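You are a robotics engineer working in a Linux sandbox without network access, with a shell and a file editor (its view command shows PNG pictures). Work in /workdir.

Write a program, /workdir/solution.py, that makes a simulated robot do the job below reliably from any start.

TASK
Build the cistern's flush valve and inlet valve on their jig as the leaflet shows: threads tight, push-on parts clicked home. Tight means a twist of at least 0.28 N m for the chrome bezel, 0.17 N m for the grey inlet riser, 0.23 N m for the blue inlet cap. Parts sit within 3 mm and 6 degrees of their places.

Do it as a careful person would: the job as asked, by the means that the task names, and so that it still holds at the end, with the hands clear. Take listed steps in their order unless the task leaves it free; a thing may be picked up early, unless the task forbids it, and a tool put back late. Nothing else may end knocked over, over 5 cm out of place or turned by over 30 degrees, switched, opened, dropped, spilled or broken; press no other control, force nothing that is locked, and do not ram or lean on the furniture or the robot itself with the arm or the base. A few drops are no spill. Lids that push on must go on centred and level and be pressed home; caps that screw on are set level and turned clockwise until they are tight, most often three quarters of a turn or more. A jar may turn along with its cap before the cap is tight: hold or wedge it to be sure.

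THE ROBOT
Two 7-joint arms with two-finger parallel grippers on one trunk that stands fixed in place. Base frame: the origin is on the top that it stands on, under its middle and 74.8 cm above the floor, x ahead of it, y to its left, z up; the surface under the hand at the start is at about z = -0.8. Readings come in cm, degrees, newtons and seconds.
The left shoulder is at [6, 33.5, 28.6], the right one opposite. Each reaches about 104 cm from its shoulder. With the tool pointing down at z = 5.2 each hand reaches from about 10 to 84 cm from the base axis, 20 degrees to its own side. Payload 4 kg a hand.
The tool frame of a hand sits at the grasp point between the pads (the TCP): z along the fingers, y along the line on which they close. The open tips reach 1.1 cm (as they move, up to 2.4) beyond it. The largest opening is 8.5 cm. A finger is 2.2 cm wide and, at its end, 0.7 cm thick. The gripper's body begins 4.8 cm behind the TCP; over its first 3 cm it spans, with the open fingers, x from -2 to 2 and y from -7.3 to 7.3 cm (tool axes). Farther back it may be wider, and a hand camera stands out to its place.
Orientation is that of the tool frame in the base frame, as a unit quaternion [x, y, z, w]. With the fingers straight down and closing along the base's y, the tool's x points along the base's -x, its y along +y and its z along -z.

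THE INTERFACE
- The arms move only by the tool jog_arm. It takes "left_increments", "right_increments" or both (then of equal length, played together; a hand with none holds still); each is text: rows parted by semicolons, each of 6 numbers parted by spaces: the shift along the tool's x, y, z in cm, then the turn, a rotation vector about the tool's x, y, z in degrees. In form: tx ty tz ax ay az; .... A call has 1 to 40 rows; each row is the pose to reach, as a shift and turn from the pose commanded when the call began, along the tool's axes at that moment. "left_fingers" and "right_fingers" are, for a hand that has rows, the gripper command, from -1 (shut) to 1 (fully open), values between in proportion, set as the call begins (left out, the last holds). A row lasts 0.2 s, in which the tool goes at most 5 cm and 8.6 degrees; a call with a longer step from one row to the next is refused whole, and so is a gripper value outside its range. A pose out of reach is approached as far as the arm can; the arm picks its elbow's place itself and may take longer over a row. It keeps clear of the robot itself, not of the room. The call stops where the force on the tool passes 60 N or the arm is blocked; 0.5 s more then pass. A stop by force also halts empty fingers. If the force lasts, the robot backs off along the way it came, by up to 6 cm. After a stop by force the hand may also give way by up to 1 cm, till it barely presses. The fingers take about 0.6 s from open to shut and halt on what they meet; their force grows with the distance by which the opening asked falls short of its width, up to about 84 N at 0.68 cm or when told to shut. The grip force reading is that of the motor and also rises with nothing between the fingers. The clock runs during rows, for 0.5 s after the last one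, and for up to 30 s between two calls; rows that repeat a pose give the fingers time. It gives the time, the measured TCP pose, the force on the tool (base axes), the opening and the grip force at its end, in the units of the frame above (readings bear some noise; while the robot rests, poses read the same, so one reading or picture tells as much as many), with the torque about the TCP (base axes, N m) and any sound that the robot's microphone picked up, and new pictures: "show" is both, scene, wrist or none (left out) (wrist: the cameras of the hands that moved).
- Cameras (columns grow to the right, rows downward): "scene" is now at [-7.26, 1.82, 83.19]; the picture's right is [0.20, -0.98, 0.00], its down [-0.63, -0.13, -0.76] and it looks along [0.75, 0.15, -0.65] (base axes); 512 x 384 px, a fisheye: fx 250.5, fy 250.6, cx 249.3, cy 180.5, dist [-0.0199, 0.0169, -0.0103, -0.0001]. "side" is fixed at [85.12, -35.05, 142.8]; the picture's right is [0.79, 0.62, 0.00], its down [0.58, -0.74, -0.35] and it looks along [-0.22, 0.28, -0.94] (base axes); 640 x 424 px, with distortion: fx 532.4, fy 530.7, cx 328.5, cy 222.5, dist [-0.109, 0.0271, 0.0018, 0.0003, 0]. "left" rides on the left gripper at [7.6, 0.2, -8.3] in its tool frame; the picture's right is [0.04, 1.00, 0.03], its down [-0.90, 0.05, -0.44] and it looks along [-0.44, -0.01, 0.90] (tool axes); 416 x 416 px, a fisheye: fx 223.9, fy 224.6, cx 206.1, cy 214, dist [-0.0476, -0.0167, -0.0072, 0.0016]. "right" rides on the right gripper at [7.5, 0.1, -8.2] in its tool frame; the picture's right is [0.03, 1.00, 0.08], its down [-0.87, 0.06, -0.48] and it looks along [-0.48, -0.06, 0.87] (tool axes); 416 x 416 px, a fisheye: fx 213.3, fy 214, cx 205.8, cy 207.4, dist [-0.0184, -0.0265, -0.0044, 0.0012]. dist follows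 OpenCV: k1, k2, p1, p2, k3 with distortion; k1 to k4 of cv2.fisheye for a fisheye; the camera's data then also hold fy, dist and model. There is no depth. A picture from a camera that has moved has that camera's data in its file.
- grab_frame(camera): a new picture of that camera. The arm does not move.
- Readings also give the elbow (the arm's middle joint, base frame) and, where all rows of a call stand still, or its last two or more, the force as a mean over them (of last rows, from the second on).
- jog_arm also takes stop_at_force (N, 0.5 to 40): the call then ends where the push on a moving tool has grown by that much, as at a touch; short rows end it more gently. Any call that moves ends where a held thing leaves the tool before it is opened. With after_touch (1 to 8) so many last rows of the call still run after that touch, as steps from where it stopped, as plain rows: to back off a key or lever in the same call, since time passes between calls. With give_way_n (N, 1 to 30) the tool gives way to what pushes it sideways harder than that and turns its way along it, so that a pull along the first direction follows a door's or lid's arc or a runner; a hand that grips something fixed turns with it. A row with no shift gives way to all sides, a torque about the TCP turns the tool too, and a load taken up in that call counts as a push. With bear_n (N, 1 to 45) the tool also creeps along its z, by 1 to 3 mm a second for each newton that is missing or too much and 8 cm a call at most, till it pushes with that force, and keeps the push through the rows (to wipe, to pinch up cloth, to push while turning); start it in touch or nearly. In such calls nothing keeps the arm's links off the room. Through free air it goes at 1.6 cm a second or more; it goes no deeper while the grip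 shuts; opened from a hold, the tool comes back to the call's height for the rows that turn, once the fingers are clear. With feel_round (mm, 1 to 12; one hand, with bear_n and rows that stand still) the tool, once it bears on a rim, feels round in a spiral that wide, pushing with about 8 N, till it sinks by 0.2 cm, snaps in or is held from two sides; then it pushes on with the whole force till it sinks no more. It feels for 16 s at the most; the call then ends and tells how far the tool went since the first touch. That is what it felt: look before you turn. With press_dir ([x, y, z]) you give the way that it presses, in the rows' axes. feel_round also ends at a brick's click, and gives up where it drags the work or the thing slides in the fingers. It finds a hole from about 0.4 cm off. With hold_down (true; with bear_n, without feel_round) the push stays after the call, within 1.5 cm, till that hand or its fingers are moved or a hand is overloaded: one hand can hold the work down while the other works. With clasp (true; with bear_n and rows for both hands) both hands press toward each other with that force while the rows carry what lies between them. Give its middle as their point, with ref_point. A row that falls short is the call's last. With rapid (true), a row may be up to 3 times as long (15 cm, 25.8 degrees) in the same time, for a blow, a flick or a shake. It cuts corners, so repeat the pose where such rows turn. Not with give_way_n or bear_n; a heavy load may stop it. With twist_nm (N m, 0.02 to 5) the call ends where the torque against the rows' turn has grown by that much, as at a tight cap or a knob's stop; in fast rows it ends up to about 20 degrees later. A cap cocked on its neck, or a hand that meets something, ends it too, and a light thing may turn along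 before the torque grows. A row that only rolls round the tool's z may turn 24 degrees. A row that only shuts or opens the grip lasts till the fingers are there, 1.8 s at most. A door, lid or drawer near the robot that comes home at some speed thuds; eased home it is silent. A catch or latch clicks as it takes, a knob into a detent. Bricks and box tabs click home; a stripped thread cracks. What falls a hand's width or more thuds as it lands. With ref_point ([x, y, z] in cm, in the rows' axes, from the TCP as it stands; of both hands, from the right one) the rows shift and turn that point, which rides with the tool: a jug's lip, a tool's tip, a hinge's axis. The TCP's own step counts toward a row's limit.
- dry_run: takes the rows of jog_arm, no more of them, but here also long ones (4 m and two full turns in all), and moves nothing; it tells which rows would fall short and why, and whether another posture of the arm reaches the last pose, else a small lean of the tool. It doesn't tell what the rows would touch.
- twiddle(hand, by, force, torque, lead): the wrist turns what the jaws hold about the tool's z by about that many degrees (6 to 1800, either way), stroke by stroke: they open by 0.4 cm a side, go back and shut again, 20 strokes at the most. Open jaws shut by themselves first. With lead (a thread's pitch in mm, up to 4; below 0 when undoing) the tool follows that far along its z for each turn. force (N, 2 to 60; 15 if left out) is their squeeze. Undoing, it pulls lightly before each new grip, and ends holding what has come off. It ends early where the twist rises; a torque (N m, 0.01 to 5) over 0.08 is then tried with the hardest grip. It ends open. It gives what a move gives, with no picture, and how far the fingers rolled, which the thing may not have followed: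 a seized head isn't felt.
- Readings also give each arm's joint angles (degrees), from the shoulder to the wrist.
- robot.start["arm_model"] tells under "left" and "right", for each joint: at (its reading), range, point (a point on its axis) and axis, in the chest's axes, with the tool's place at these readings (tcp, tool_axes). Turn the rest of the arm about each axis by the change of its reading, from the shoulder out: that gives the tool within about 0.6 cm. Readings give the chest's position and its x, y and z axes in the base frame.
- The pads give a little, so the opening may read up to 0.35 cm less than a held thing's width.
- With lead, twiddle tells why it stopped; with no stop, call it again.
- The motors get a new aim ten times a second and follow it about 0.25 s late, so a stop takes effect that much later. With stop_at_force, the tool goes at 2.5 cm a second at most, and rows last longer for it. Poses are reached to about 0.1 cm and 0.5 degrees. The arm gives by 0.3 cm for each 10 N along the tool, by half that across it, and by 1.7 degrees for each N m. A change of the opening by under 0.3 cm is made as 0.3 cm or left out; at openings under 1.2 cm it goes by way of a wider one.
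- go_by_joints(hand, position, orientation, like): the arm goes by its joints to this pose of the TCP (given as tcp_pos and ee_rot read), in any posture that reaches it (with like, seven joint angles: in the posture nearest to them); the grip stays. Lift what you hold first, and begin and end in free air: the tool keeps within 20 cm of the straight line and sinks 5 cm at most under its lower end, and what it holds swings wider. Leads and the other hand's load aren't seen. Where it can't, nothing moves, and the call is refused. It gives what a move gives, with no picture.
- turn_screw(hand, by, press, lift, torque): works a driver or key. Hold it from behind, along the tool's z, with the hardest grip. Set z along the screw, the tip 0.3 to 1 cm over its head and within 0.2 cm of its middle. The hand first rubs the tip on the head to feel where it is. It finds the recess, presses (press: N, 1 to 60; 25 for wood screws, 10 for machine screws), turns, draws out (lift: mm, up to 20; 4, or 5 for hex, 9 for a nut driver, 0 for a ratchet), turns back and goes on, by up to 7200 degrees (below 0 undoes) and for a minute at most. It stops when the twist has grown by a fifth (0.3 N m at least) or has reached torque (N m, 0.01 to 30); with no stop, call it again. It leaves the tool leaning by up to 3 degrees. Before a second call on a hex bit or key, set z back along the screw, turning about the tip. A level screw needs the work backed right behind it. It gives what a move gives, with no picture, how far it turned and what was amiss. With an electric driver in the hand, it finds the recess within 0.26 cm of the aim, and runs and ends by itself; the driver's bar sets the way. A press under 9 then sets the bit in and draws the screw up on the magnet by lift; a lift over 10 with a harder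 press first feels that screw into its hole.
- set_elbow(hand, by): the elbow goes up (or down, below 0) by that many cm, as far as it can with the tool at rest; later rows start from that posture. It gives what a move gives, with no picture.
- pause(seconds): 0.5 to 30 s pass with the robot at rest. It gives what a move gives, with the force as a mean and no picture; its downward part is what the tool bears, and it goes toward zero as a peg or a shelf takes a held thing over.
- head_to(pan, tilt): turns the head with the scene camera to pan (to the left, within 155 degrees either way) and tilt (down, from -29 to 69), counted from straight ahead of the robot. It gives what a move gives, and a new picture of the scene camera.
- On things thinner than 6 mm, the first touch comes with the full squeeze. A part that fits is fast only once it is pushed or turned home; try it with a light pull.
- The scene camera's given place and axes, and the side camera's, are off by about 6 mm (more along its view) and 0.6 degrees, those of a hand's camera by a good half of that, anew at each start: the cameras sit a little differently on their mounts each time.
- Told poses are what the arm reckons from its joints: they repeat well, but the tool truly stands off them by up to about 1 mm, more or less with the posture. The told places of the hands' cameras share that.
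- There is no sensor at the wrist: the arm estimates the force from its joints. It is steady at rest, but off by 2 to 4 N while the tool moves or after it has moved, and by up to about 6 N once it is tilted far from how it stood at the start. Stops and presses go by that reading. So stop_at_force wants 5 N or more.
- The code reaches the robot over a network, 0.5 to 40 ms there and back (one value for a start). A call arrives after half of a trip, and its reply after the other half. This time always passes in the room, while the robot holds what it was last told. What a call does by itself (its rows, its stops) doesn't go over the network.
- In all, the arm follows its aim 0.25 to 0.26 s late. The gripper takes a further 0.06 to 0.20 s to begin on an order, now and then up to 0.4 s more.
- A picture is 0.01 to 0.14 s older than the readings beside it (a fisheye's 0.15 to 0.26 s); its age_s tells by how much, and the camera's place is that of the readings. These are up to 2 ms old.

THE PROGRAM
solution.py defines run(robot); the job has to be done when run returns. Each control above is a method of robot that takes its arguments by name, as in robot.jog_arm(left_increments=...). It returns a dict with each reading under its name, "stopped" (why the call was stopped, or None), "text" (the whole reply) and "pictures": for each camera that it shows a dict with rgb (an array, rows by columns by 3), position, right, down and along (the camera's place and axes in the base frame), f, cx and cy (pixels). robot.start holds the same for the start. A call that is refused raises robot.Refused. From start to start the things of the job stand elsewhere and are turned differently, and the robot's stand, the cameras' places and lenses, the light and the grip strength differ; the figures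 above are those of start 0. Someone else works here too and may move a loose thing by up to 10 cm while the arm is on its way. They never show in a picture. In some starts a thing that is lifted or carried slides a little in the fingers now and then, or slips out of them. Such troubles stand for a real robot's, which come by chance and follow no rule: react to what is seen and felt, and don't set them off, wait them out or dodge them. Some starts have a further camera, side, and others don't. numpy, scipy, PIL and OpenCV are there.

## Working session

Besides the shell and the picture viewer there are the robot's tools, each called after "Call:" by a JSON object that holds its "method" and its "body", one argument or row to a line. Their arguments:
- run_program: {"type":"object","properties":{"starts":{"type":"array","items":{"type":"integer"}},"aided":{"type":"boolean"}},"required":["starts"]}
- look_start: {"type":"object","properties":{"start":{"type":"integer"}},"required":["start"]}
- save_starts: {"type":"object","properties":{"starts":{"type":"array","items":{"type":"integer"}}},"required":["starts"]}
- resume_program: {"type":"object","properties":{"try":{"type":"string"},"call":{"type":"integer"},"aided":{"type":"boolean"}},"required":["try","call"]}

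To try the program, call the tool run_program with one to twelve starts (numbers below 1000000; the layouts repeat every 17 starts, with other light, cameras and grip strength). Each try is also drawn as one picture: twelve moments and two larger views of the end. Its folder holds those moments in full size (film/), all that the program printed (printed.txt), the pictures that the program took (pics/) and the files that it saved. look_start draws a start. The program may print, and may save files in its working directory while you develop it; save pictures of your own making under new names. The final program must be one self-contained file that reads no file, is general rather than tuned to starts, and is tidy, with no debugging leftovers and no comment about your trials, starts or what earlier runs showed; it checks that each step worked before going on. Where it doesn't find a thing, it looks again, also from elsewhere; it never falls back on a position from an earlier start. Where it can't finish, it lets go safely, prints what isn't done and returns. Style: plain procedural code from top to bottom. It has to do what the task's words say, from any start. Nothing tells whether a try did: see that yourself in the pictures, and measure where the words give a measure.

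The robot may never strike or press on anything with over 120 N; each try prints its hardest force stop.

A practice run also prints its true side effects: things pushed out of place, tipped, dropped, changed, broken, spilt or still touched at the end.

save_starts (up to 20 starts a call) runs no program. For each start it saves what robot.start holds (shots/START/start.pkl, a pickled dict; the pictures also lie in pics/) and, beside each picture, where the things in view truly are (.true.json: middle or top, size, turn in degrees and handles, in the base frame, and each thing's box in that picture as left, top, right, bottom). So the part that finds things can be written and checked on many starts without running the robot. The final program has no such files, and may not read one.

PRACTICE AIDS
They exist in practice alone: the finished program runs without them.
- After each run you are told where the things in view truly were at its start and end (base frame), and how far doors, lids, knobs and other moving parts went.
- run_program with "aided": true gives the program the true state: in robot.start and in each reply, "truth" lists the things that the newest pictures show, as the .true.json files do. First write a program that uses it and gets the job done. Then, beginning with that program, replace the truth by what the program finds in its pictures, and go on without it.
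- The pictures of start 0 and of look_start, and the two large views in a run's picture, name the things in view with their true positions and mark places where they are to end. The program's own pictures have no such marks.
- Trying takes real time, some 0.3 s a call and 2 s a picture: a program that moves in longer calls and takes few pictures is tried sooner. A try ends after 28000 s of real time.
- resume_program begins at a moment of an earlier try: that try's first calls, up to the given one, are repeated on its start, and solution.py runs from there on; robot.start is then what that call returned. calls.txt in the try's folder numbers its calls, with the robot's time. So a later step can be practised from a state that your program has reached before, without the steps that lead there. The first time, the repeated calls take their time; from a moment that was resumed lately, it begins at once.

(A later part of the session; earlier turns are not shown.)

Call:
{"method": "run_program", "body": {
  "starts": [1053,1057,1063,1064,1065,1066,1067,1068,1069,1070,1071,1072]
}}

```text
start 1053: the program ran to its end; ended at 1427 s after 675 calls; force stops 0; side effects: none; picture: runs/067_start1053/film.png
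truly, at the start (base frame, cm): black base gasket middle [10.0, -4.0, -0.2]; red flush seal middle [17.0, -13.5, -0.2]; white overflow tube middle [12.2, 17.5, 4.4], turned -32.0 degrees; blue float middle [24.3, -18.0, 1.1], turned -13.0 degrees; green centre button middle [10.8, 6.1, 1.8], turned 0.0 degrees; black float cup middle [-1.1, 17.4, 1.3], turned 90.0 degrees; yellow inlet filter middle [34.9, -25.7, 1.0], turned 53.0 degrees; orange diaphragm middle [39.2, -26.9, -0.2], turned -28.0 degrees; grey valve seat middle [51.8, -5.9, 1.5], turned 55.0 degrees; white valve tower middle [20.5, 1.9, 2.2], turned 49.0 degrees; chrome bezel middle [33.2, 5.6, 0.4], turned -72.0 degrees; teal ring button middle [42.3, -1.7, 0.1], turned -56.0 degrees; grey inlet riser middle [60.7, -16.2, 7.6], turned -38.0 degrees; blue inlet cap middle [31.5, -33.8, 1.0], turned 31.0 degrees; leaflet middle [64.7, 6.3, 11.9], turned -38.0 degrees
truly, at the end (base frame, cm): black base gasket middle [9.9, -1.0, -0.2]; red flush seal middle [17.0, -13.5, -0.2]; white overflow tube middle [12.2, 17.5, 4.4], turned -32.0 degrees; blue float middle [24.3, -18.0, 1.1], turned -13.0 degrees; green centre button middle [10.8, 6.1, 1.8], turned 0.0 degrees; black float cup middle [-1.1, 17.4, 1.3], turned 90.0 degrees; yellow inlet filter middle [34.9, -25.7, 1.0], turned 53.0 degrees; orange diaphragm middle [39.2, -26.9, -0.2], turned -28.0 degrees; grey valve seat middle [51.8, -5.9, 1.5], turned 55.0 degrees; white valve tower middle [20.5, 1.9, 2.2], turned 49.0 degrees; chrome bezel middle [33.2, 5.6, 0.4], turned -72.0 degrees; teal ring button middle [42.3, -1.7, 0.1], turned -56.0 degrees; grey inlet riser middle [60.7, -16.2, 7.6], turned -38.0 degrees; blue inlet cap middle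 [31.5, -33.8, 1.0], turned 31.0 degrees
At the gasket: the gasket is not where it was.
At the gasket: the gasket is not where it was.
At the gasket: the gasket is not to be seen.
At the gasket: the gasket is not where it was.
At the gasket: no hand can get at the gasket.
At the gasket: the gasket is not where it was.
At the gasket: the gasket is not to be seen.
At the gasket: the gasket is not where it was.
Stopped: no way was found to deal with the gasket. Not done: gasket, seat, seal, tube, float, tower, bezel, ring, button, riser, cup, filter, diaphragm, cap.

start 1057: the program ran to its end; ended at 1661 s after 1206 calls; force stops 0; side effects: none; picture: runs/067_start1057/film.png
truly, at the start (base frame, cm): black base gasket middle [17.8, -11.6, 0.1]; red flush seal middle [45.9, -4.0, 0.1]; white overflow tube middle [25.3, -14.3, 4.8], turned -117.0 degrees; blue float middle [58.7, 18.3, 1.5], turned 134.0 degrees; green centre button middle [30.0, -9.7, 2.9], turned 168.0 degrees; black float cup middle [23.6, 31.7, 1.7], turned -77.0 degrees; yellow inlet filter middle [53.5, -32.0, 1.3], turned -53.0 degrees; orange diaphragm middle [23.0, -16.4, 0.1], turned 75.0 degrees; grey valve seat middle [20.0, -1.5, 1.9], turned -162.0 degrees; white valve tower middle [42.9, 37.1, 2.6], turned -46.0 degrees; chrome bezel middle [25.2, 4.9, 0.8], turned -18.0 degrees; teal ring button middle [13.2, 8.8, 0.4], turned 30.0 degrees; grey inlet riser middle [44.3, -29.3, 8.2], turned -90.0 degrees; blue inlet cap middle [47.1, -45.8, 1.3], turned 73.0 degrees; leaflet middle [59.7, -7.6, 12.2], turned -95.0 degrees
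truly, at the end (base frame, cm): black base gasket middle [33.7, -2.7, 3.4]; red flush seal middle [33.6, -2.8, 5.1]; white overflow tube middle [33.7, -2.8, 9.1], turned -57.0 degrees; blue float middle [33.7, -2.8, 7.7], turned 15.0 degrees; green centre button middle [33.7, -2.7, 16.6], turned 106.0 degrees; black float cup middle [33.8, -12.2, 10.0], turned 154.0 degrees; yellow inlet filter middle [33.7, -12.2, 14.6], turned 118.0 degrees; orange diaphragm middle [33.7, -12.2, 16.1], turned -59.0 degrees; grey valve seat middle [33.7, -2.8, 3.2], turned -126.0 degrees; white valve tower middle [33.7, -2.7, 10.5], turned -27.0 degrees; chrome bezel middle [33.7, -2.7, 16.2], turned 180.0 degrees; teal ring button middle [33.7, -2.7, 17.4], turned -4.0 degrees; grey inlet riser middle [33.8, -12.2, 8.2], turned 90.0 degrees; blue inlet cap middle [33.8, -12.2, 15.3], turned 26.0 degrees
The gasket is in place.
The seat is in place.
The seal is in place.
The tube is in place.
The float is in place.
The tower is in place.
The bezel is tight: it has borne 0.63 N m.
The bezel is in place.
The ring is in place.
The button is in place.
The riser is tight: it has borne 0.43 N m.
The riser is in place.
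The cup is in place.
The filter is in place.
The diaphragm is in place.
The cap is tight: it has borne 0.70 N m.
The cap is in place.

start 1063: the program ran to its end; ended at 1526 s after 1123 calls; force stops 0; side effects: none; picture: runs/067_start1063/film.png
truly, at the start (base frame, cm): black base gasket middle [42.8, -1.5, -0.1]; red flush seal middle [41.7, 5.8, -0.1]; white overflow tube middle [37.3, -12.0, 5.2], turned -125.0 degrees; blue float middle [53.3, 28.8, 1.2], turned -18.0 degrees; green centre button middle [50.1, -7.8, 1.9], turned -56.0 degrees; black float cup middle [18.7, -5.2, 1.4], turned 19.0 degrees; yellow inlet filter middle [26.8, -30.3, 1.1], turned -153.0 degrees; orange diaphragm middle [21.2, -22.3, -0.1], turned -15.0 degrees; grey valve seat middle [23.4, 5.0, 1.6], turned 13.0 degrees; white valve tower middle [22.2, 30.7, 2.3], turned -128.0 degrees; chrome bezel middle [39.4, 16.2, 0.5], turned 146.0 degrees; teal ring button middle [32.2, -22.4, 0.2], turned -166.0 degrees; grey inlet riser middle [42.9, -27.8, 7.7], turned -94.0 degrees; blue inlet cap middle [25.9, -11.0, 1.1], turned -148.0 degrees; leaflet middle [63.5, -10.8, 12.2], turned -92.0 degrees
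truly, at the end (base frame, cm): black base gasket middle [34.3, -0.6, 3.1]; red flush seal middle [34.6, -0.7, 4.7]; white overflow tube middle [34.4, -0.6, 8.6], turned -141.0 degrees; blue float middle [34.4, -0.6, 7.2], turned -99.0 degrees; green centre button middle [34.5, -0.6, 15.8], turned -55.0 degrees; black float cup middle [33.8, -9.7, 9.4], turned 29.0 degrees; yellow inlet filter middle [33.8, -9.7, 13.8], turned -142.0 degrees; grey valve seat middle [34.4, -0.6, 2.8], turned 6.0 degrees; white valve tower middle [34.4, -0.6, 9.9], turned 89.0 degrees; chrome bezel middle [34.4, -0.6, 15.4], turned -35.0 degrees; teal ring button middle [34.4, -0.6, 16.6], turned -151.0 degrees; grey inlet riser middle [33.7, -9.7, 7.7], turned -120.0 degrees; blue inlet cap middle [33.7, -9.7, 14.6], turned -119.0 degrees
The gasket is in place.
The seat is in place.
The seal is in place.
The tube is in place.
The float is in place.
The tower is in place.
The bezel is tight: it has borne 0.72 N m.
The bezel is in place.
The ring is in place.
The button is in place.
The riser is tight: it has borne 0.54 N m.
The riser is in place.
The cup is in place.
The filter is in place.
The diaphragm is in place.
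The cap is tight: it has borne 0.58 N m.
The cap is in place.

start 1064: the program ran to its end; ended at 1774 s after 1222 calls; force stops 0; side effects: none; picture: runs/067_start1064/film.png
truly, at the start (base frame, cm): black base gasket middle [50.8, 13.3, 0.1]; red flush seal middle [74.4, -24.2, 0.1]; white overflow tube middle [73.2, -2.1, 4.6], turned -117.0 degrees; blue float middle [95.6, -5.5, 1.4], turned -162.0 degrees; green centre button middle [76.2, 20.8, 2.0], turned 68.0 degrees; black float cup middle [49.0, -15.0, 1.6], turned -62.0 degrees; yellow inlet filter middle [24.7, -19.3, 1.3], turned -84.0 degrees; orange diaphragm middle [45.4, 5.4, 0.1], turned -67.0 degrees; grey valve seat middle [32.7, 8.4, 1.8], turned 22.0 degrees; white valve tower middle [82.1, -4.6, 2.4], turned -52.0 degrees; chrome bezel middle [16.7, -26.0, 0.7], turned -96.0 degrees; teal ring button middle [61.0, -8.0, 0.4], turned 43.0 degrees; grey inlet riser middle [24.1, -13.8, 7.7], turned 180.0 degrees; blue inlet cap middle [36.6, -10.9, 1.3], turned 44.0 degrees; leaflet middle [46.2, -31.3, 13.6], turned 180.0 degrees
truly, at the end (base frame, cm): black base gasket middle [50.4, -3.6, 3.2]; red flush seal middle [50.5, -3.5, 4.8]; white overflow tube middle [50.6, -3.5, 8.6], turned -143.0 degrees; blue float middle [50.5, -3.5, 7.3], turned 54.0 degrees; green centre button middle [50.6, -3.4, 15.7], turned -144.0 degrees; black float cup middle [41.7, -3.5, 9.4], turned 17.0 degrees; yellow inlet filter middle [41.7, -3.4, 13.7], turned -21.0 degrees; orange diaphragm middle [41.7, -3.4, 15.1], turned -20.0 degrees; grey valve seat middle [50.6, -3.5, 3.0], turned -8.0 degrees; white valve tower middle [50.6, -3.4, 9.9], turned -43.0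 degrees; chrome bezel middle [50.6, -3.4, 15.2], turned 24.0 degrees; teal ring button middle [50.6, -3.4, 16.4], turned 132.0 degrees; grey inlet riser middle [41.7, -3.4, 7.7], turned -157.0 degrees; blue inlet cap middle [41.7, -3.4, 14.4], turned -75.0 degrees
The gasket is in place.
The seat is in place.
The seal is in place.
The tube is in place.
The float is in place.
The tower is in place.
The bezel is tight: it has borne 1.03 N m.
The bezel is in place.
The ring is in place.
The button is in place.
The riser is tight: it has borne 0.71 N m.
The riser is in place.
The cup is in place.
The filter is in place.
The diaphragm is in place.
The cap is tight: it has borne 0.57 N m.
The cap is in place.

start 1065: the program ran to its end; ended at 1844 s after 1335 calls; force stops 0; side effects: none; picture: runs/067_start1065/film.png
truly, at the start (base frame, cm): black base gasket middle [23.3, -0.5, 0.3]; red flush seal middle [22.0, 10.8, 0.3]; white overflow tube middle [26.2, 13.7, 5.1], turned 81.0 degrees; blue float middle [45.2, -3.6, 1.7], turned -7.0 degrees; green centre button middle [42.6, -16.7, 2.4], turned 177.0 degrees; black float cup middle [21.9, -9.5, 1.9], turned 153.0 degrees; yellow inlet filter middle [36.7, -9.0, 2.3], turned 103.0 degrees; orange diaphragm middle [36.5, -49.0, 0.3], turned 114.0 degrees; grey valve seat middle [14.8, -19.9, 2.1], turned -72.0 degrees; white valve tower middle [22.8, 28.3, 2.8], turned 42.0 degrees; chrome bezel middle [37.4, 25.5, 1.0], turned -140.0 degrees; teal ring button middle [24.3, -24.7, 0.6], turned -50.0 degrees; grey inlet riser middle [40.8, -33.0, 8.5], turned -96.0 degrees; blue inlet cap middle [29.2, -28.6, 1.5], turned 132.0 degrees; leaflet middle [60.0, -11.5, 12.3], turned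 -89.0 degrees
truly, at the end (base frame, cm): black base gasket middle [33.1, -5.5, 3.7]; red flush seal middle [33.2, -5.5, 5.4]; white overflow tube middle [33.2, -5.6, 9.4], turned 41.0 degrees; blue float middle [33.2, -5.6, 8.0], turned -67.0 degrees; green centre button middle [33.1, -5.5, 17.0], turned 168.0 degrees; black float cup middle [32.2, -15.0, 10.3], turned -128.0 degrees; yellow inlet filter middle [32.1, -15.0, 14.9], turned -77.0 degrees; orange diaphragm middle [32.1, -14.9, 16.4], turned -74.0 degrees; grey valve seat middle [33.2, -5.5, 3.4], turned -67.0 degrees; white valve tower middle [33.1, -5.5, 10.8], turned -77.0 degrees; chrome bezel middle [33.1, -5.5, 16.5], turned -94.0 degrees; teal ring button middle [33.1, -5.5, 17.8], turned -60.0 degrees; grey inlet riser middle [32.2, -15.0, 8.5], turned 100.0 degrees; blue inlet cap middle [32.2, -15.0, 15.7], turned 159.0 degrees
The gasket is in place.
The seat is in place.
The seal is in place.
The tube is in place.
At the float: the float slipped out of the fingers.
The float is in place.
At the tower: the tower slipped out of the fingers.
The tower is in place.
The bezel is tight: it has borne 0.76 N m.
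The bezel is in place.
The ring is in place.
The button is in place.
The riser is tight: it has borne 0.46 N m.
The riser is in place.
The cup is in place.
The filter is in place.
The diaphragm is in place.
The cap is tight: it has borne 0.56 N m.
The cap is in place.

start 1066: the program ran to its end; ended at 1671 s after 1179 calls; force stops 0; side effects: none; picture: runs/067_start1066/film.png
truly, at the start (base frame, cm): black base gasket middle [71.4, 30.7, -0.2]; red flush seal middle [98.7, 22.9, -0.2]; white overflow tube middle [52.6, 13.3, 4.3], turned -113.0 degrees; blue float middle [39.0, 9.7, 1.1], turned -65.0 degrees; green centre button middle [68.3, 4.4, 1.8], turned 21.0 degrees; black float cup middle [24.7, 4.1, 1.3], turned 148.0 degrees; yellow inlet filter middle [25.3, -3.4, 1.0], turned -122.0 degrees; orange diaphragm middle [19.5, 23.0, -0.2], turned -111.0 degrees; grey valve seat middle [59.4, 23.3, 1.5], turned -134.0 degrees; white valve tower middle [81.3, 16.2, 2.1], turned -134.0 degrees; chrome bezel middle [53.9, -4.0, 0.4], turned -52.0 degrees; teal ring button middle [84.2, 30.7, 0.1], turned -66.0 degrees; grey inlet riser middle [28.4, -10.4, 7.5], turned -167.0 degrees; blue inlet cap middle [51.3, 25.6, 1.0], turned 60.0 degrees; leaflet middle [60.4, -21.7, 12.4], turned -166.0 degrees
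truly, at the end (base frame, cm): black base gasket middle [52.0, 5.6, 3.0]; red flush seal middle [51.9, 5.6, 4.6]; white overflow tube middle [51.8, 5.7, 8.3], turned -52.0 degrees; blue float middle [51.8, 5.7, 7.0], turned -141.0 degrees; green centre button middle [51.9, 5.6, 15.5], turned 68.0 degrees; black float cup middle [43.2, 3.7, 9.2], turned 132.0 degrees; yellow inlet filter middle [43.1, 3.7, 13.6], turned -58.0 degrees; orange diaphragm middle [43.1, 3.6, 15.0], turned -148.0 degrees; grey valve seat middle [51.9, 5.6, 2.7], turned 162.0 degrees; white valve tower middle [51.9, 5.6, 9.7], turned 122.0 degrees; chrome bezel middle [51.9, 5.6, 15.0], turned 24.0 degrees; teal ring button middle [51.9, 5.6, 16.2], turned 77.0 degrees; grey inlet riser middle [43.2, 3.7, 7.5], turned -5.0 degrees; blue inlet cap middle [43.2, 3.7, 14.3], turned 70.0 degrees
The gasket is in place.
The seat is in place.
At the seal: the seal lies otherwise than it seemed.
The seal is in place.
The tube is in place.
The float is in place.
The tower is in place.
The bezel is tight: it has borne 0.78 N m.
The bezel is in place.
The ring is in place.
The button is in place.
The riser is tight: it has borne 0.60 N m.
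The riser is in place.
The cup is in place.
The filter is in place.
The diaphragm is in place.
The cap is tight: it has borne 0.65 N m.
The cap is in place.

start 1067: the program ran to its end; ended at 782 s after 417 calls; force stops 0; side effects: none; picture: runs/067_start1067/film.png
truly, at the start (base frame, cm): black base gasket middle [57.3, 7.9, 0.0]; red flush seal middle [48.1, 0.0, 0.0]; white overflow tube middle [55.0, -21.7, 4.6], turned -41.0 degrees; blue float middle [2.2, -10.8, 1.3], turned 167.0 degrees; green centre button middle [65.9, 9.9, 2.0], turned 75.0 degrees; black float cup middle [68.6, -35.4, 1.5], turned 172.0 degrees; yellow inlet filter middle [15.9, -8.6, 0.5], turned 132.0 degrees; orange diaphragm middle [28.3, -1.8, 0.1], turned 136.0 degrees; grey valve seat middle [33.7, -22.8, 1.7], turned -102.0 degrees; white valve tower middle [44.3, -21.2, 2.4], turned 161.0 degrees; chrome bezel middle [82.6, -23.4, 0.7], turned -37.0 degrees; teal ring button middle [16.0, -4.7, 0.3], turned -73.0 degrees; grey inlet riser middle [18.8, -18.2, 7.8], turned 170.0 degrees; blue inlet cap middle [21.4, -13.7, 1.2], turned 122.0 degrees; leaflet middle [41.3, -40.9, 13.0], turned 168.0 degrees
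truly, at the end (base frame, cm): black base gasket middle [46.6, -12.4, 3.2]; red flush seal middle [46.6, -12.5, 4.9]; white overflow tube middle [46.6, -12.4, 8.6], turned -11.0 degrees; blue float middle [-2.1, -8.2, 1.6], turned -121.0 degrees; green centre button middle [65.9, 9.9, 2.0], turned 75.0 degrees; black float cup middle [68.6, -35.4, 1.5], turned 172.0 degrees; yellow inlet filter middle [15.9, -8.6, 0.5], turned 132.0 degrees; orange diaphragm middle [28.3, -1.8, 0.1], turned 136.0 degrees; grey valve seat middle [46.6, -12.4, 3.0], turned -30.0 degrees; white valve tower middle [44.3, -21.2, 2.4], turned 161.0 degrees; chrome bezel middle [82.6, -23.4, 0.7], turned -37.0 degrees; teal ring button middle [16.0, -4.7, 0.3], turned -73.0 degrees; grey inlet riser middle [18.8, -18.2, 7.8], turned 170.0 degrees; blue inlet cap middle [21.4, -13.7, 1.2], turned 122.0 degrees
The gasket is in place.
The seat is in place.
The seal is in place.
The tube is in place.
At the float: the float slipped out of the fingers.
At the float: no hand can get at the float.
At the float: no hand can get at the float.
At the float: no hand can get at the float.
At the float: no hand can get at the float.
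At the float: no hand can get at the float.
At the float: no hand can get at the float.
At the float: no hand can get at the float.
Stopped: no way was found to deal with the float. Not done: float, tower, bezel, ring, button, riser, cup, filter, diaphragm, cap.

start 1068: the program ran to its end; ended at 1970 s after 1320 calls; force stops 0; side effects: none; picture: runs/067_start1068/film.png
truly, at the start (base frame, cm): black base gasket middle [34.3, -23.6, -0.4]; red flush seal middle [43.2, 2.9, -0.4]; white overflow tube middle [18.8, -6.7, 4.4], turned 127.0 degrees; blue float middle [10.4, -4.7, 1.0], turned 142.0 degrees; green centre button middle [37.3, -0.9, 1.7], turned -136.0 degrees; black float cup middle [45.6, -16.8, 1.2], turned -84.0 degrees; yellow inlet filter middle [55.0, -26.8, 0.9], turned -84.0 degrees; orange diaphragm middle [53.1, -19.3, -0.3], turned 73.0 degrees; grey valve seat middle [38.9, -15.1, 1.4], turned 115.0 degrees; white valve tower middle [19.5, 19.3, 2.1], turned -179.0 degrees; chrome bezel middle [17.9, 0.5, 0.3], turned -16.0 degrees; teal ring button middle [60.2, -15.9, 0.0], turned -101.0 degrees; grey inlet riser middle [72.4, -4.0, 7.7], turned -14.0 degrees; blue inlet cap middle [67.8, -17.0, 0.9], turned -9.0 degrees; leaflet middle [62.6, 17.8, 11.6], turned -18.0 degrees
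truly, at the end (base frame, cm): black base gasket middle [44.2, -7.7, 3.0]; red flush seal middle [44.2, -7.5, 4.7]; white overflow tube middle [44.2, -7.5, 8.6], turned 142.0 degrees; blue float middle [44.2, -7.5, 7.2], turned -155.0 degrees; green centre button middle [44.2, -7.6, 16.1], turned 166.0 degrees; black float cup middle [53.2, -9.8, 9.5], turned -30.0 degrees; yellow inlet filter middle [53.2, -9.9, 14.0], turned -79.0 degrees; orange diaphragm middle [53.3, -9.8, 15.5], turned 45.0 degrees; grey valve seat middle [44.2, -7.6, 2.7], turned 69.0 degrees; white valve tower middle [44.2, -7.6, 10.0], turned -162.0 degrees; chrome bezel middle [44.2, -7.6, 15.6], turned -145.0 degrees; teal ring button middle [44.2, -7.6, 16.9], turned -36.0 degrees; grey inlet riser middle [53.2, -9.9, 7.7], turned -21.0 degrees; blue inlet cap middle [53.2, -9.9, 14.8], turned 167.0 degrees
The gasket is in place.
The seat is in place.
The seal is in place.
The tube is in place.
The float is in place.
The tower is in place.
The bezel is tight: it has borne 1.22 N m.
The bezel is in place.
At the ring: the ring slipped out of the fingers.
The ring is in place.
The button is in place.
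At the riser: the riser slipped out of the fingers.
The riser is tight: it has borne 0.55 N m.
The riser is in place.
The cup is in place.
The filter is in place.
The diaphragm is in place.
At the cap: the cap slipped out of the fingers.
The cap is tight: it has borne 0.57 N m.
The cap is in place.

start 1069: the program ran to its end; ended at 2324 s after 1476 calls; force stops 0; side effects: cw inlet cap on the floor; picture: runs/067_start1069/film.png
truly, at the start (base frame, cm): black base gasket middle [68.0, 9.5, -0.1]; red flush seal middle [29.8, 6.9, -0.1]; white overflow tube middle [61.4, -2.0, 4.6], turned -5.0 degrees; blue float middle [32.7, -16.0, 1.3], turned -7.0 degrees; green centre button middle [65.5, 8.9, 2.7], turned 129.0 degrees; black float cup middle [50.1, 4.4, 1.5], turned -84.0 degrees; yellow inlet filter middle [36.4, -1.5, 1.9], turned 162.0 degrees; orange diaphragm middle [64.1, -7.6, -0.1], turned 95.0 degrees; grey valve seat middle [35.3, 12.5, 1.7], turned -119.0 degrees; white valve tower middle [85.4, 6.2, 2.4], turned 75.0 degrees; chrome bezel middle [51.3, -13.0, 0.6], turned -88.0 degrees; teal ring button middle [16.1, 3.7, 0.2], turned -108.0 degrees; grey inlet riser middle [20.7, -14.6, 8.0], turned 178.0 degrees; blue inlet cap middle [14.4, -24.2, 1.1], turned -25.0 degrees; leaflet middle [43.4, -31.3, 12.1], turned 180.0 degrees
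truly, at the end (base frame, cm): black base gasket middle [47.4, -4.9, 3.3]; red flush seal middle [47.4, -4.9, 4.9]; white overflow tube middle [47.4, -4.9, 8.9], turned -5.0 degrees; blue float middle [47.3, -5.0, 7.5], turned 16.0 degrees; green centre button middle [47.5, -4.9, 16.4], turned 94.0 degrees; black float cup middle [38.0, -4.6, 9.8], turned 116.0 degrees; yellow inlet filter middle [38.1, -4.6, 14.4], turned -150.0 degrees; orange diaphragm middle [38.2, -4.6, 16.1], turned 86.0 degrees; grey valve seat middle [47.4, -4.9, 3.0], turned -119.0 degrees; white valve tower middle [47.5, -4.8, 10.3], turned 122.0 degrees; chrome bezel middle [47.5, -4.8, 15.9], turned -26.0 degrees; teal ring button middle [47.5, -4.8, 17.2], turned -90.0 degrees; grey inlet riser middle [38.1, -4.6, 8.0], turned 56.0 degrees; blue inlet cap middle [-6.9, 39.2, -72.8], turned -71.0 degrees
The gasket is in place.
The seat is in place.
The seal is in place.
The tube is in place.
The float is in place.
The tower is in place.
The bezel is tight: it has borne 0.65 N m.
The bezel is in place.
At the ring: the ring slipped out of the fingers.
The ring is in place.
The button is in place.
The riser is tight: it has borne 0.41 N m.
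The riser is in place.
The cup is in place.
The filter is in place.
The diaphragm is in place.
At the cap: the cap slipped out of the fingers.
At the cap: the cap slipped out of the fingers.
At the cap: the fingers do not hold the cap.
At the cap: the cap is not to be seen.
At the cap: the cap is not to be seen.
At the cap: the cap is not to be seen.
At the cap: the cap is not to be seen.
At the cap: there is no clear way for the right arm.
Stopped: no way was found to deal with the cap. Not done: cap.

start 1070: the program ran to its end; ended at 1740 s after 1241 calls; force stops 0; side effects: none; picture: runs/067_start1070/film.png
truly, at the start (base frame, cm): black base gasket middle [10.0, -4.0, -0.2]; red flush seal middle [17.0, -13.5, -0.2]; white overflow tube middle [12.3, 17.5, 4.4], turned -32.0 degrees; blue float middle [24.3, -18.0, 1.1], turned -13.0 degrees; green centre button middle [10.8, 6.1, 1.8], turned 0.0 degrees; black float cup middle [-1.1, 17.4, 1.3], turned 90.0 degrees; yellow inlet filter middle [34.9, -25.7, 1.0], turned 53.0 degrees; orange diaphragm middle [39.2, -26.9, -0.2], turned -28.0 degrees; grey valve seat middle [51.8, -6.0, 1.5], turned 55.0 degrees; white valve tower middle [20.5, 1.9, 2.2], turned 49.0 degrees; chrome bezel middle [33.2, 5.5, 0.4], turned -72.0 degrees; teal ring button middle [42.3, -1.7, 0.1], turned -56.0 degrees; grey inlet riser middle [60.7, -16.2, 7.6], turned -38.0 degrees; blue inlet cap middle [31.5, -33.8, 1.0], turned 31.0 degrees; leaflet middle [64.7, 6.3, 11.9], turned -38.0 degrees
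truly, at the end (base frame, cm): black base gasket middle [33.3, -8.4, 3.0]; red flush seal middle [33.4, -8.3, 4.7]; white overflow tube middle [33.4, -8.4, 8.5], turned -14.0 degrees; blue float middle [33.4, -8.4, 7.1], turned 11.0 degrees; green centre button middle [33.4, -8.2, 15.8], turned -23.0 degrees; black float cup middle [40.6, -13.9, 9.4], turned -24.0 degrees; yellow inlet filter middle [40.5, -13.9, 13.8], turned 13.0 degrees; orange diaphragm middle [40.5, -13.8, 15.2], turned -16.0 degrees; grey valve seat middle [33.3, -8.3, 2.7], turned 90.0 degrees; white valve tower middle [33.4, -8.3, 9.8], turned 22.0 degrees; chrome bezel middle [33.4, -8.3, 15.3], turned 137.0 degrees; teal ring button middle [33.4, -8.3, 16.5], turned -90.0 degrees; grey inlet riser middle [40.5, -13.9, 7.6], turned -116.0 degrees; blue inlet cap middle [40.5, -13.9, 14.5], turned 140.0 degrees
The gasket is in place.
At the seat: the fingers do not hold the seat.
The seat is in place.
The seal is in place.
The tube is in place.
The float is in place.
The tower is in place.
The bezel is tight: it has borne 0.52 N m.
The bezel is in place.
The ring is in place.
The button is in place.
The riser is tight: it has borne 0.37 N m.
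The riser is in place.
The cup is in place.
The filter is in place.
The diaphragm is in place.
The cap is tight: it has borne 0.45 N m.
The cap is in place.

start 1071: the program ran to its end; ended at 1961 s after 1361 calls; force stops 0; side effects: none; picture: runs/067_start1071/film.png
truly, at the start (base frame, cm): black base gasket middle [36.0, -11.6, -0.5]; red flush seal middle [46.4, 11.6, -0.5]; white overflow tube middle [37.0, 3.8, 4.2], turned -126.0 degrees; blue float middle [20.7, -8.1, 0.9], turned 81.0 degrees; green centre button middle [63.3, 13.5, 0.1], turned 93.0 degrees; black float cup middle [69.4, 12.6, 1.1], turned -52.0 degrees; yellow inlet filter middle [62.4, -7.1, 0.8], turned 159.0 degrees; orange diaphragm middle [76.2, -6.3, -0.4], turned 134.0 degrees; grey valve seat middle [47.5, -6.6, 1.3], turned -80.0 degrees; white valve tower middle [15.6, 8.8, 2.0], turned 21.0 degrees; chrome bezel middle [96.5, 20.6, 0.2], turned 35.0 degrees; teal ring button middle [52.8, -14.4, -0.1], turned -126.0 degrees; grey inlet riser middle [79.1, 17.9, 7.5], turned 4.0 degrees; blue inlet cap middle [77.9, 4.1, 0.8], turned 86.0 degrees; leaflet middle [59.6, 33.1, 12.4], turned 10.0 degrees
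truly, at the end (base frame, cm): black base gasket middle [53.4, 5.6, 2.8]; red flush seal middle [53.4, 5.5, 4.5]; white overflow tube middle [53.5, 5.6, 8.4], turned -114.0 degrees; blue float middle [53.5, 5.6, 7.0], turned 108.0 degrees; green centre button middle [53.5, 5.5, 15.8], turned 83.0 degrees; black float cup middle [62.7, 6.3, 9.3], turned -102.0 degrees; yellow inlet filter middle [62.7, 6.2, 13.8], turned 171.0 degrees; orange diaphragm middle [62.6, 6.2, 15.2], turned -3.0 degrees; grey valve seat middle [53.5, 5.6, 2.6], turned -70.0 degrees; white valve tower middle [53.5, 5.6, 9.8], turned -124.0 degrees; chrome bezel middle [53.5, 5.6, 15.3], turned 62.0 degrees; teal ring button middle [53.5, 5.6, 16.6], turned -86.0 degrees; grey inlet riser middle [62.7, 6.2, 7.5], turned -153.0 degrees; blue inlet cap middle [62.7, 6.2, 14.5], turned -148.0 degrees
The gasket is in place.
The seat is in place.
The seal is in place.
The tube is in place.
The float is in place.
At the tower: the fingers do not hold the tower.
At the tower: the tower lies otherwise than it seemed.
The tower is in place.
The bezel is tight: it has borne 0.67 N m.
The bezel is in place.
The ring is in place.
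The button is in place.
The riser is tight: it has borne 0.32 N m.
The riser is in place.
The cup is in place.
The filter is in place.
The diaphragm is in place.
The cap is tight: it has borne 0.49 N m.
The cap is in place.

start 1072: the program ran to its end; ended at 1729 s after 1206 calls; force stops 0; side effects: none; picture: runs/067_start1072/film.png
truly, at the start (base frame, cm): black base gasket middle [38.3, -13.7, -0.4]; red flush seal middle [16.2, 26.5, -0.4]; white overflow tube middle [21.9, 10.9, 4.1], turned -35.0 degrees; blue float middle [30.4, 25.8, 0.9], turned -93.0 degrees; green centre button middle [43.8, 1.0, 1.5], turned 151.0 degrees; black float cup middle [17.2, -6.6, 1.1], turned 90.0 degrees; yellow inlet filter middle [26.2, -32.0, 0.7], turned 76.0 degrees; orange diaphragm middle [25.0, -20.6, -0.4], turned 47.0 degrees; grey valve seat middle [45.3, 28.1, 1.3], turned -49.0 degrees; white valve tower middle [28.5, 41.2, 1.9], turned -47.0 degrees; chrome bezel middle [45.4, 39.2, 0.2], turned 86.0 degrees; teal ring button middle [32.1, -22.1, -0.1], turned 90.0 degrees; grey inlet riser middle [42.4, -27.4, 7.2], turned -86.0 degrees; blue inlet cap middle [13.8, -18.6, 0.7], turned 144.0 degrees; leaflet middle [60.0, -12.4, 12.9], turned -90.0 degrees
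truly, at the end (base frame, cm): black base gasket middle [30.2, -1.7, 2.7]; red flush seal middle [30.3, -1.7, 4.4]; white overflow tube middle [30.3, -1.7, 8.1], turned -43.0 degrees; blue float middle [30.3, -1.8, 6.8], turned -83.0 degrees; green centre button middle [30.3, -1.7, 15.2], turned 156.0 degrees; black float cup middle [30.9, -10.6, 8.9], turned 60.0 degrees; yellow inlet filter middle [30.9, -10.5, 13.3], turned 86.0 degrees; orange diaphragm middle [30.9, -10.6, 14.7], turned 56.0 degrees; grey valve seat middle [30.3, -1.7, 2.5], turned -154.0 degrees; white valve tower middle [30.3, -1.7, 9.4], turned 10.0 degrees; chrome bezel middle [30.3, -1.7, 14.7], turned -178.0 degrees; teal ring button middle [30.3, -1.7, 15.9], turned 86.0 degrees; grey inlet riser middle [30.8, -10.6, 7.2], turned -151.0 degrees; blue inlet cap middle [30.8, -10.6, 14.0], turned -157.0 degrees
The gasket is in place.
The seat is in place.
The seal is in place.
At the tube: the tube slipped out of the fingers.
The tube is in place.
The float is in place.
The tower is in place.
The bezel is tight: it has borne 1.44 N m.
The bezel is in place.
The ring is in place.
The button is in place.
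The riser is tight: it has borne 0.58 N m.
The riser is in place.
The cup is in place.
The filter is in place.
The diaphragm is in place.
The cap is tight: it has borne 0.76 N m.
The cap is in place.
```

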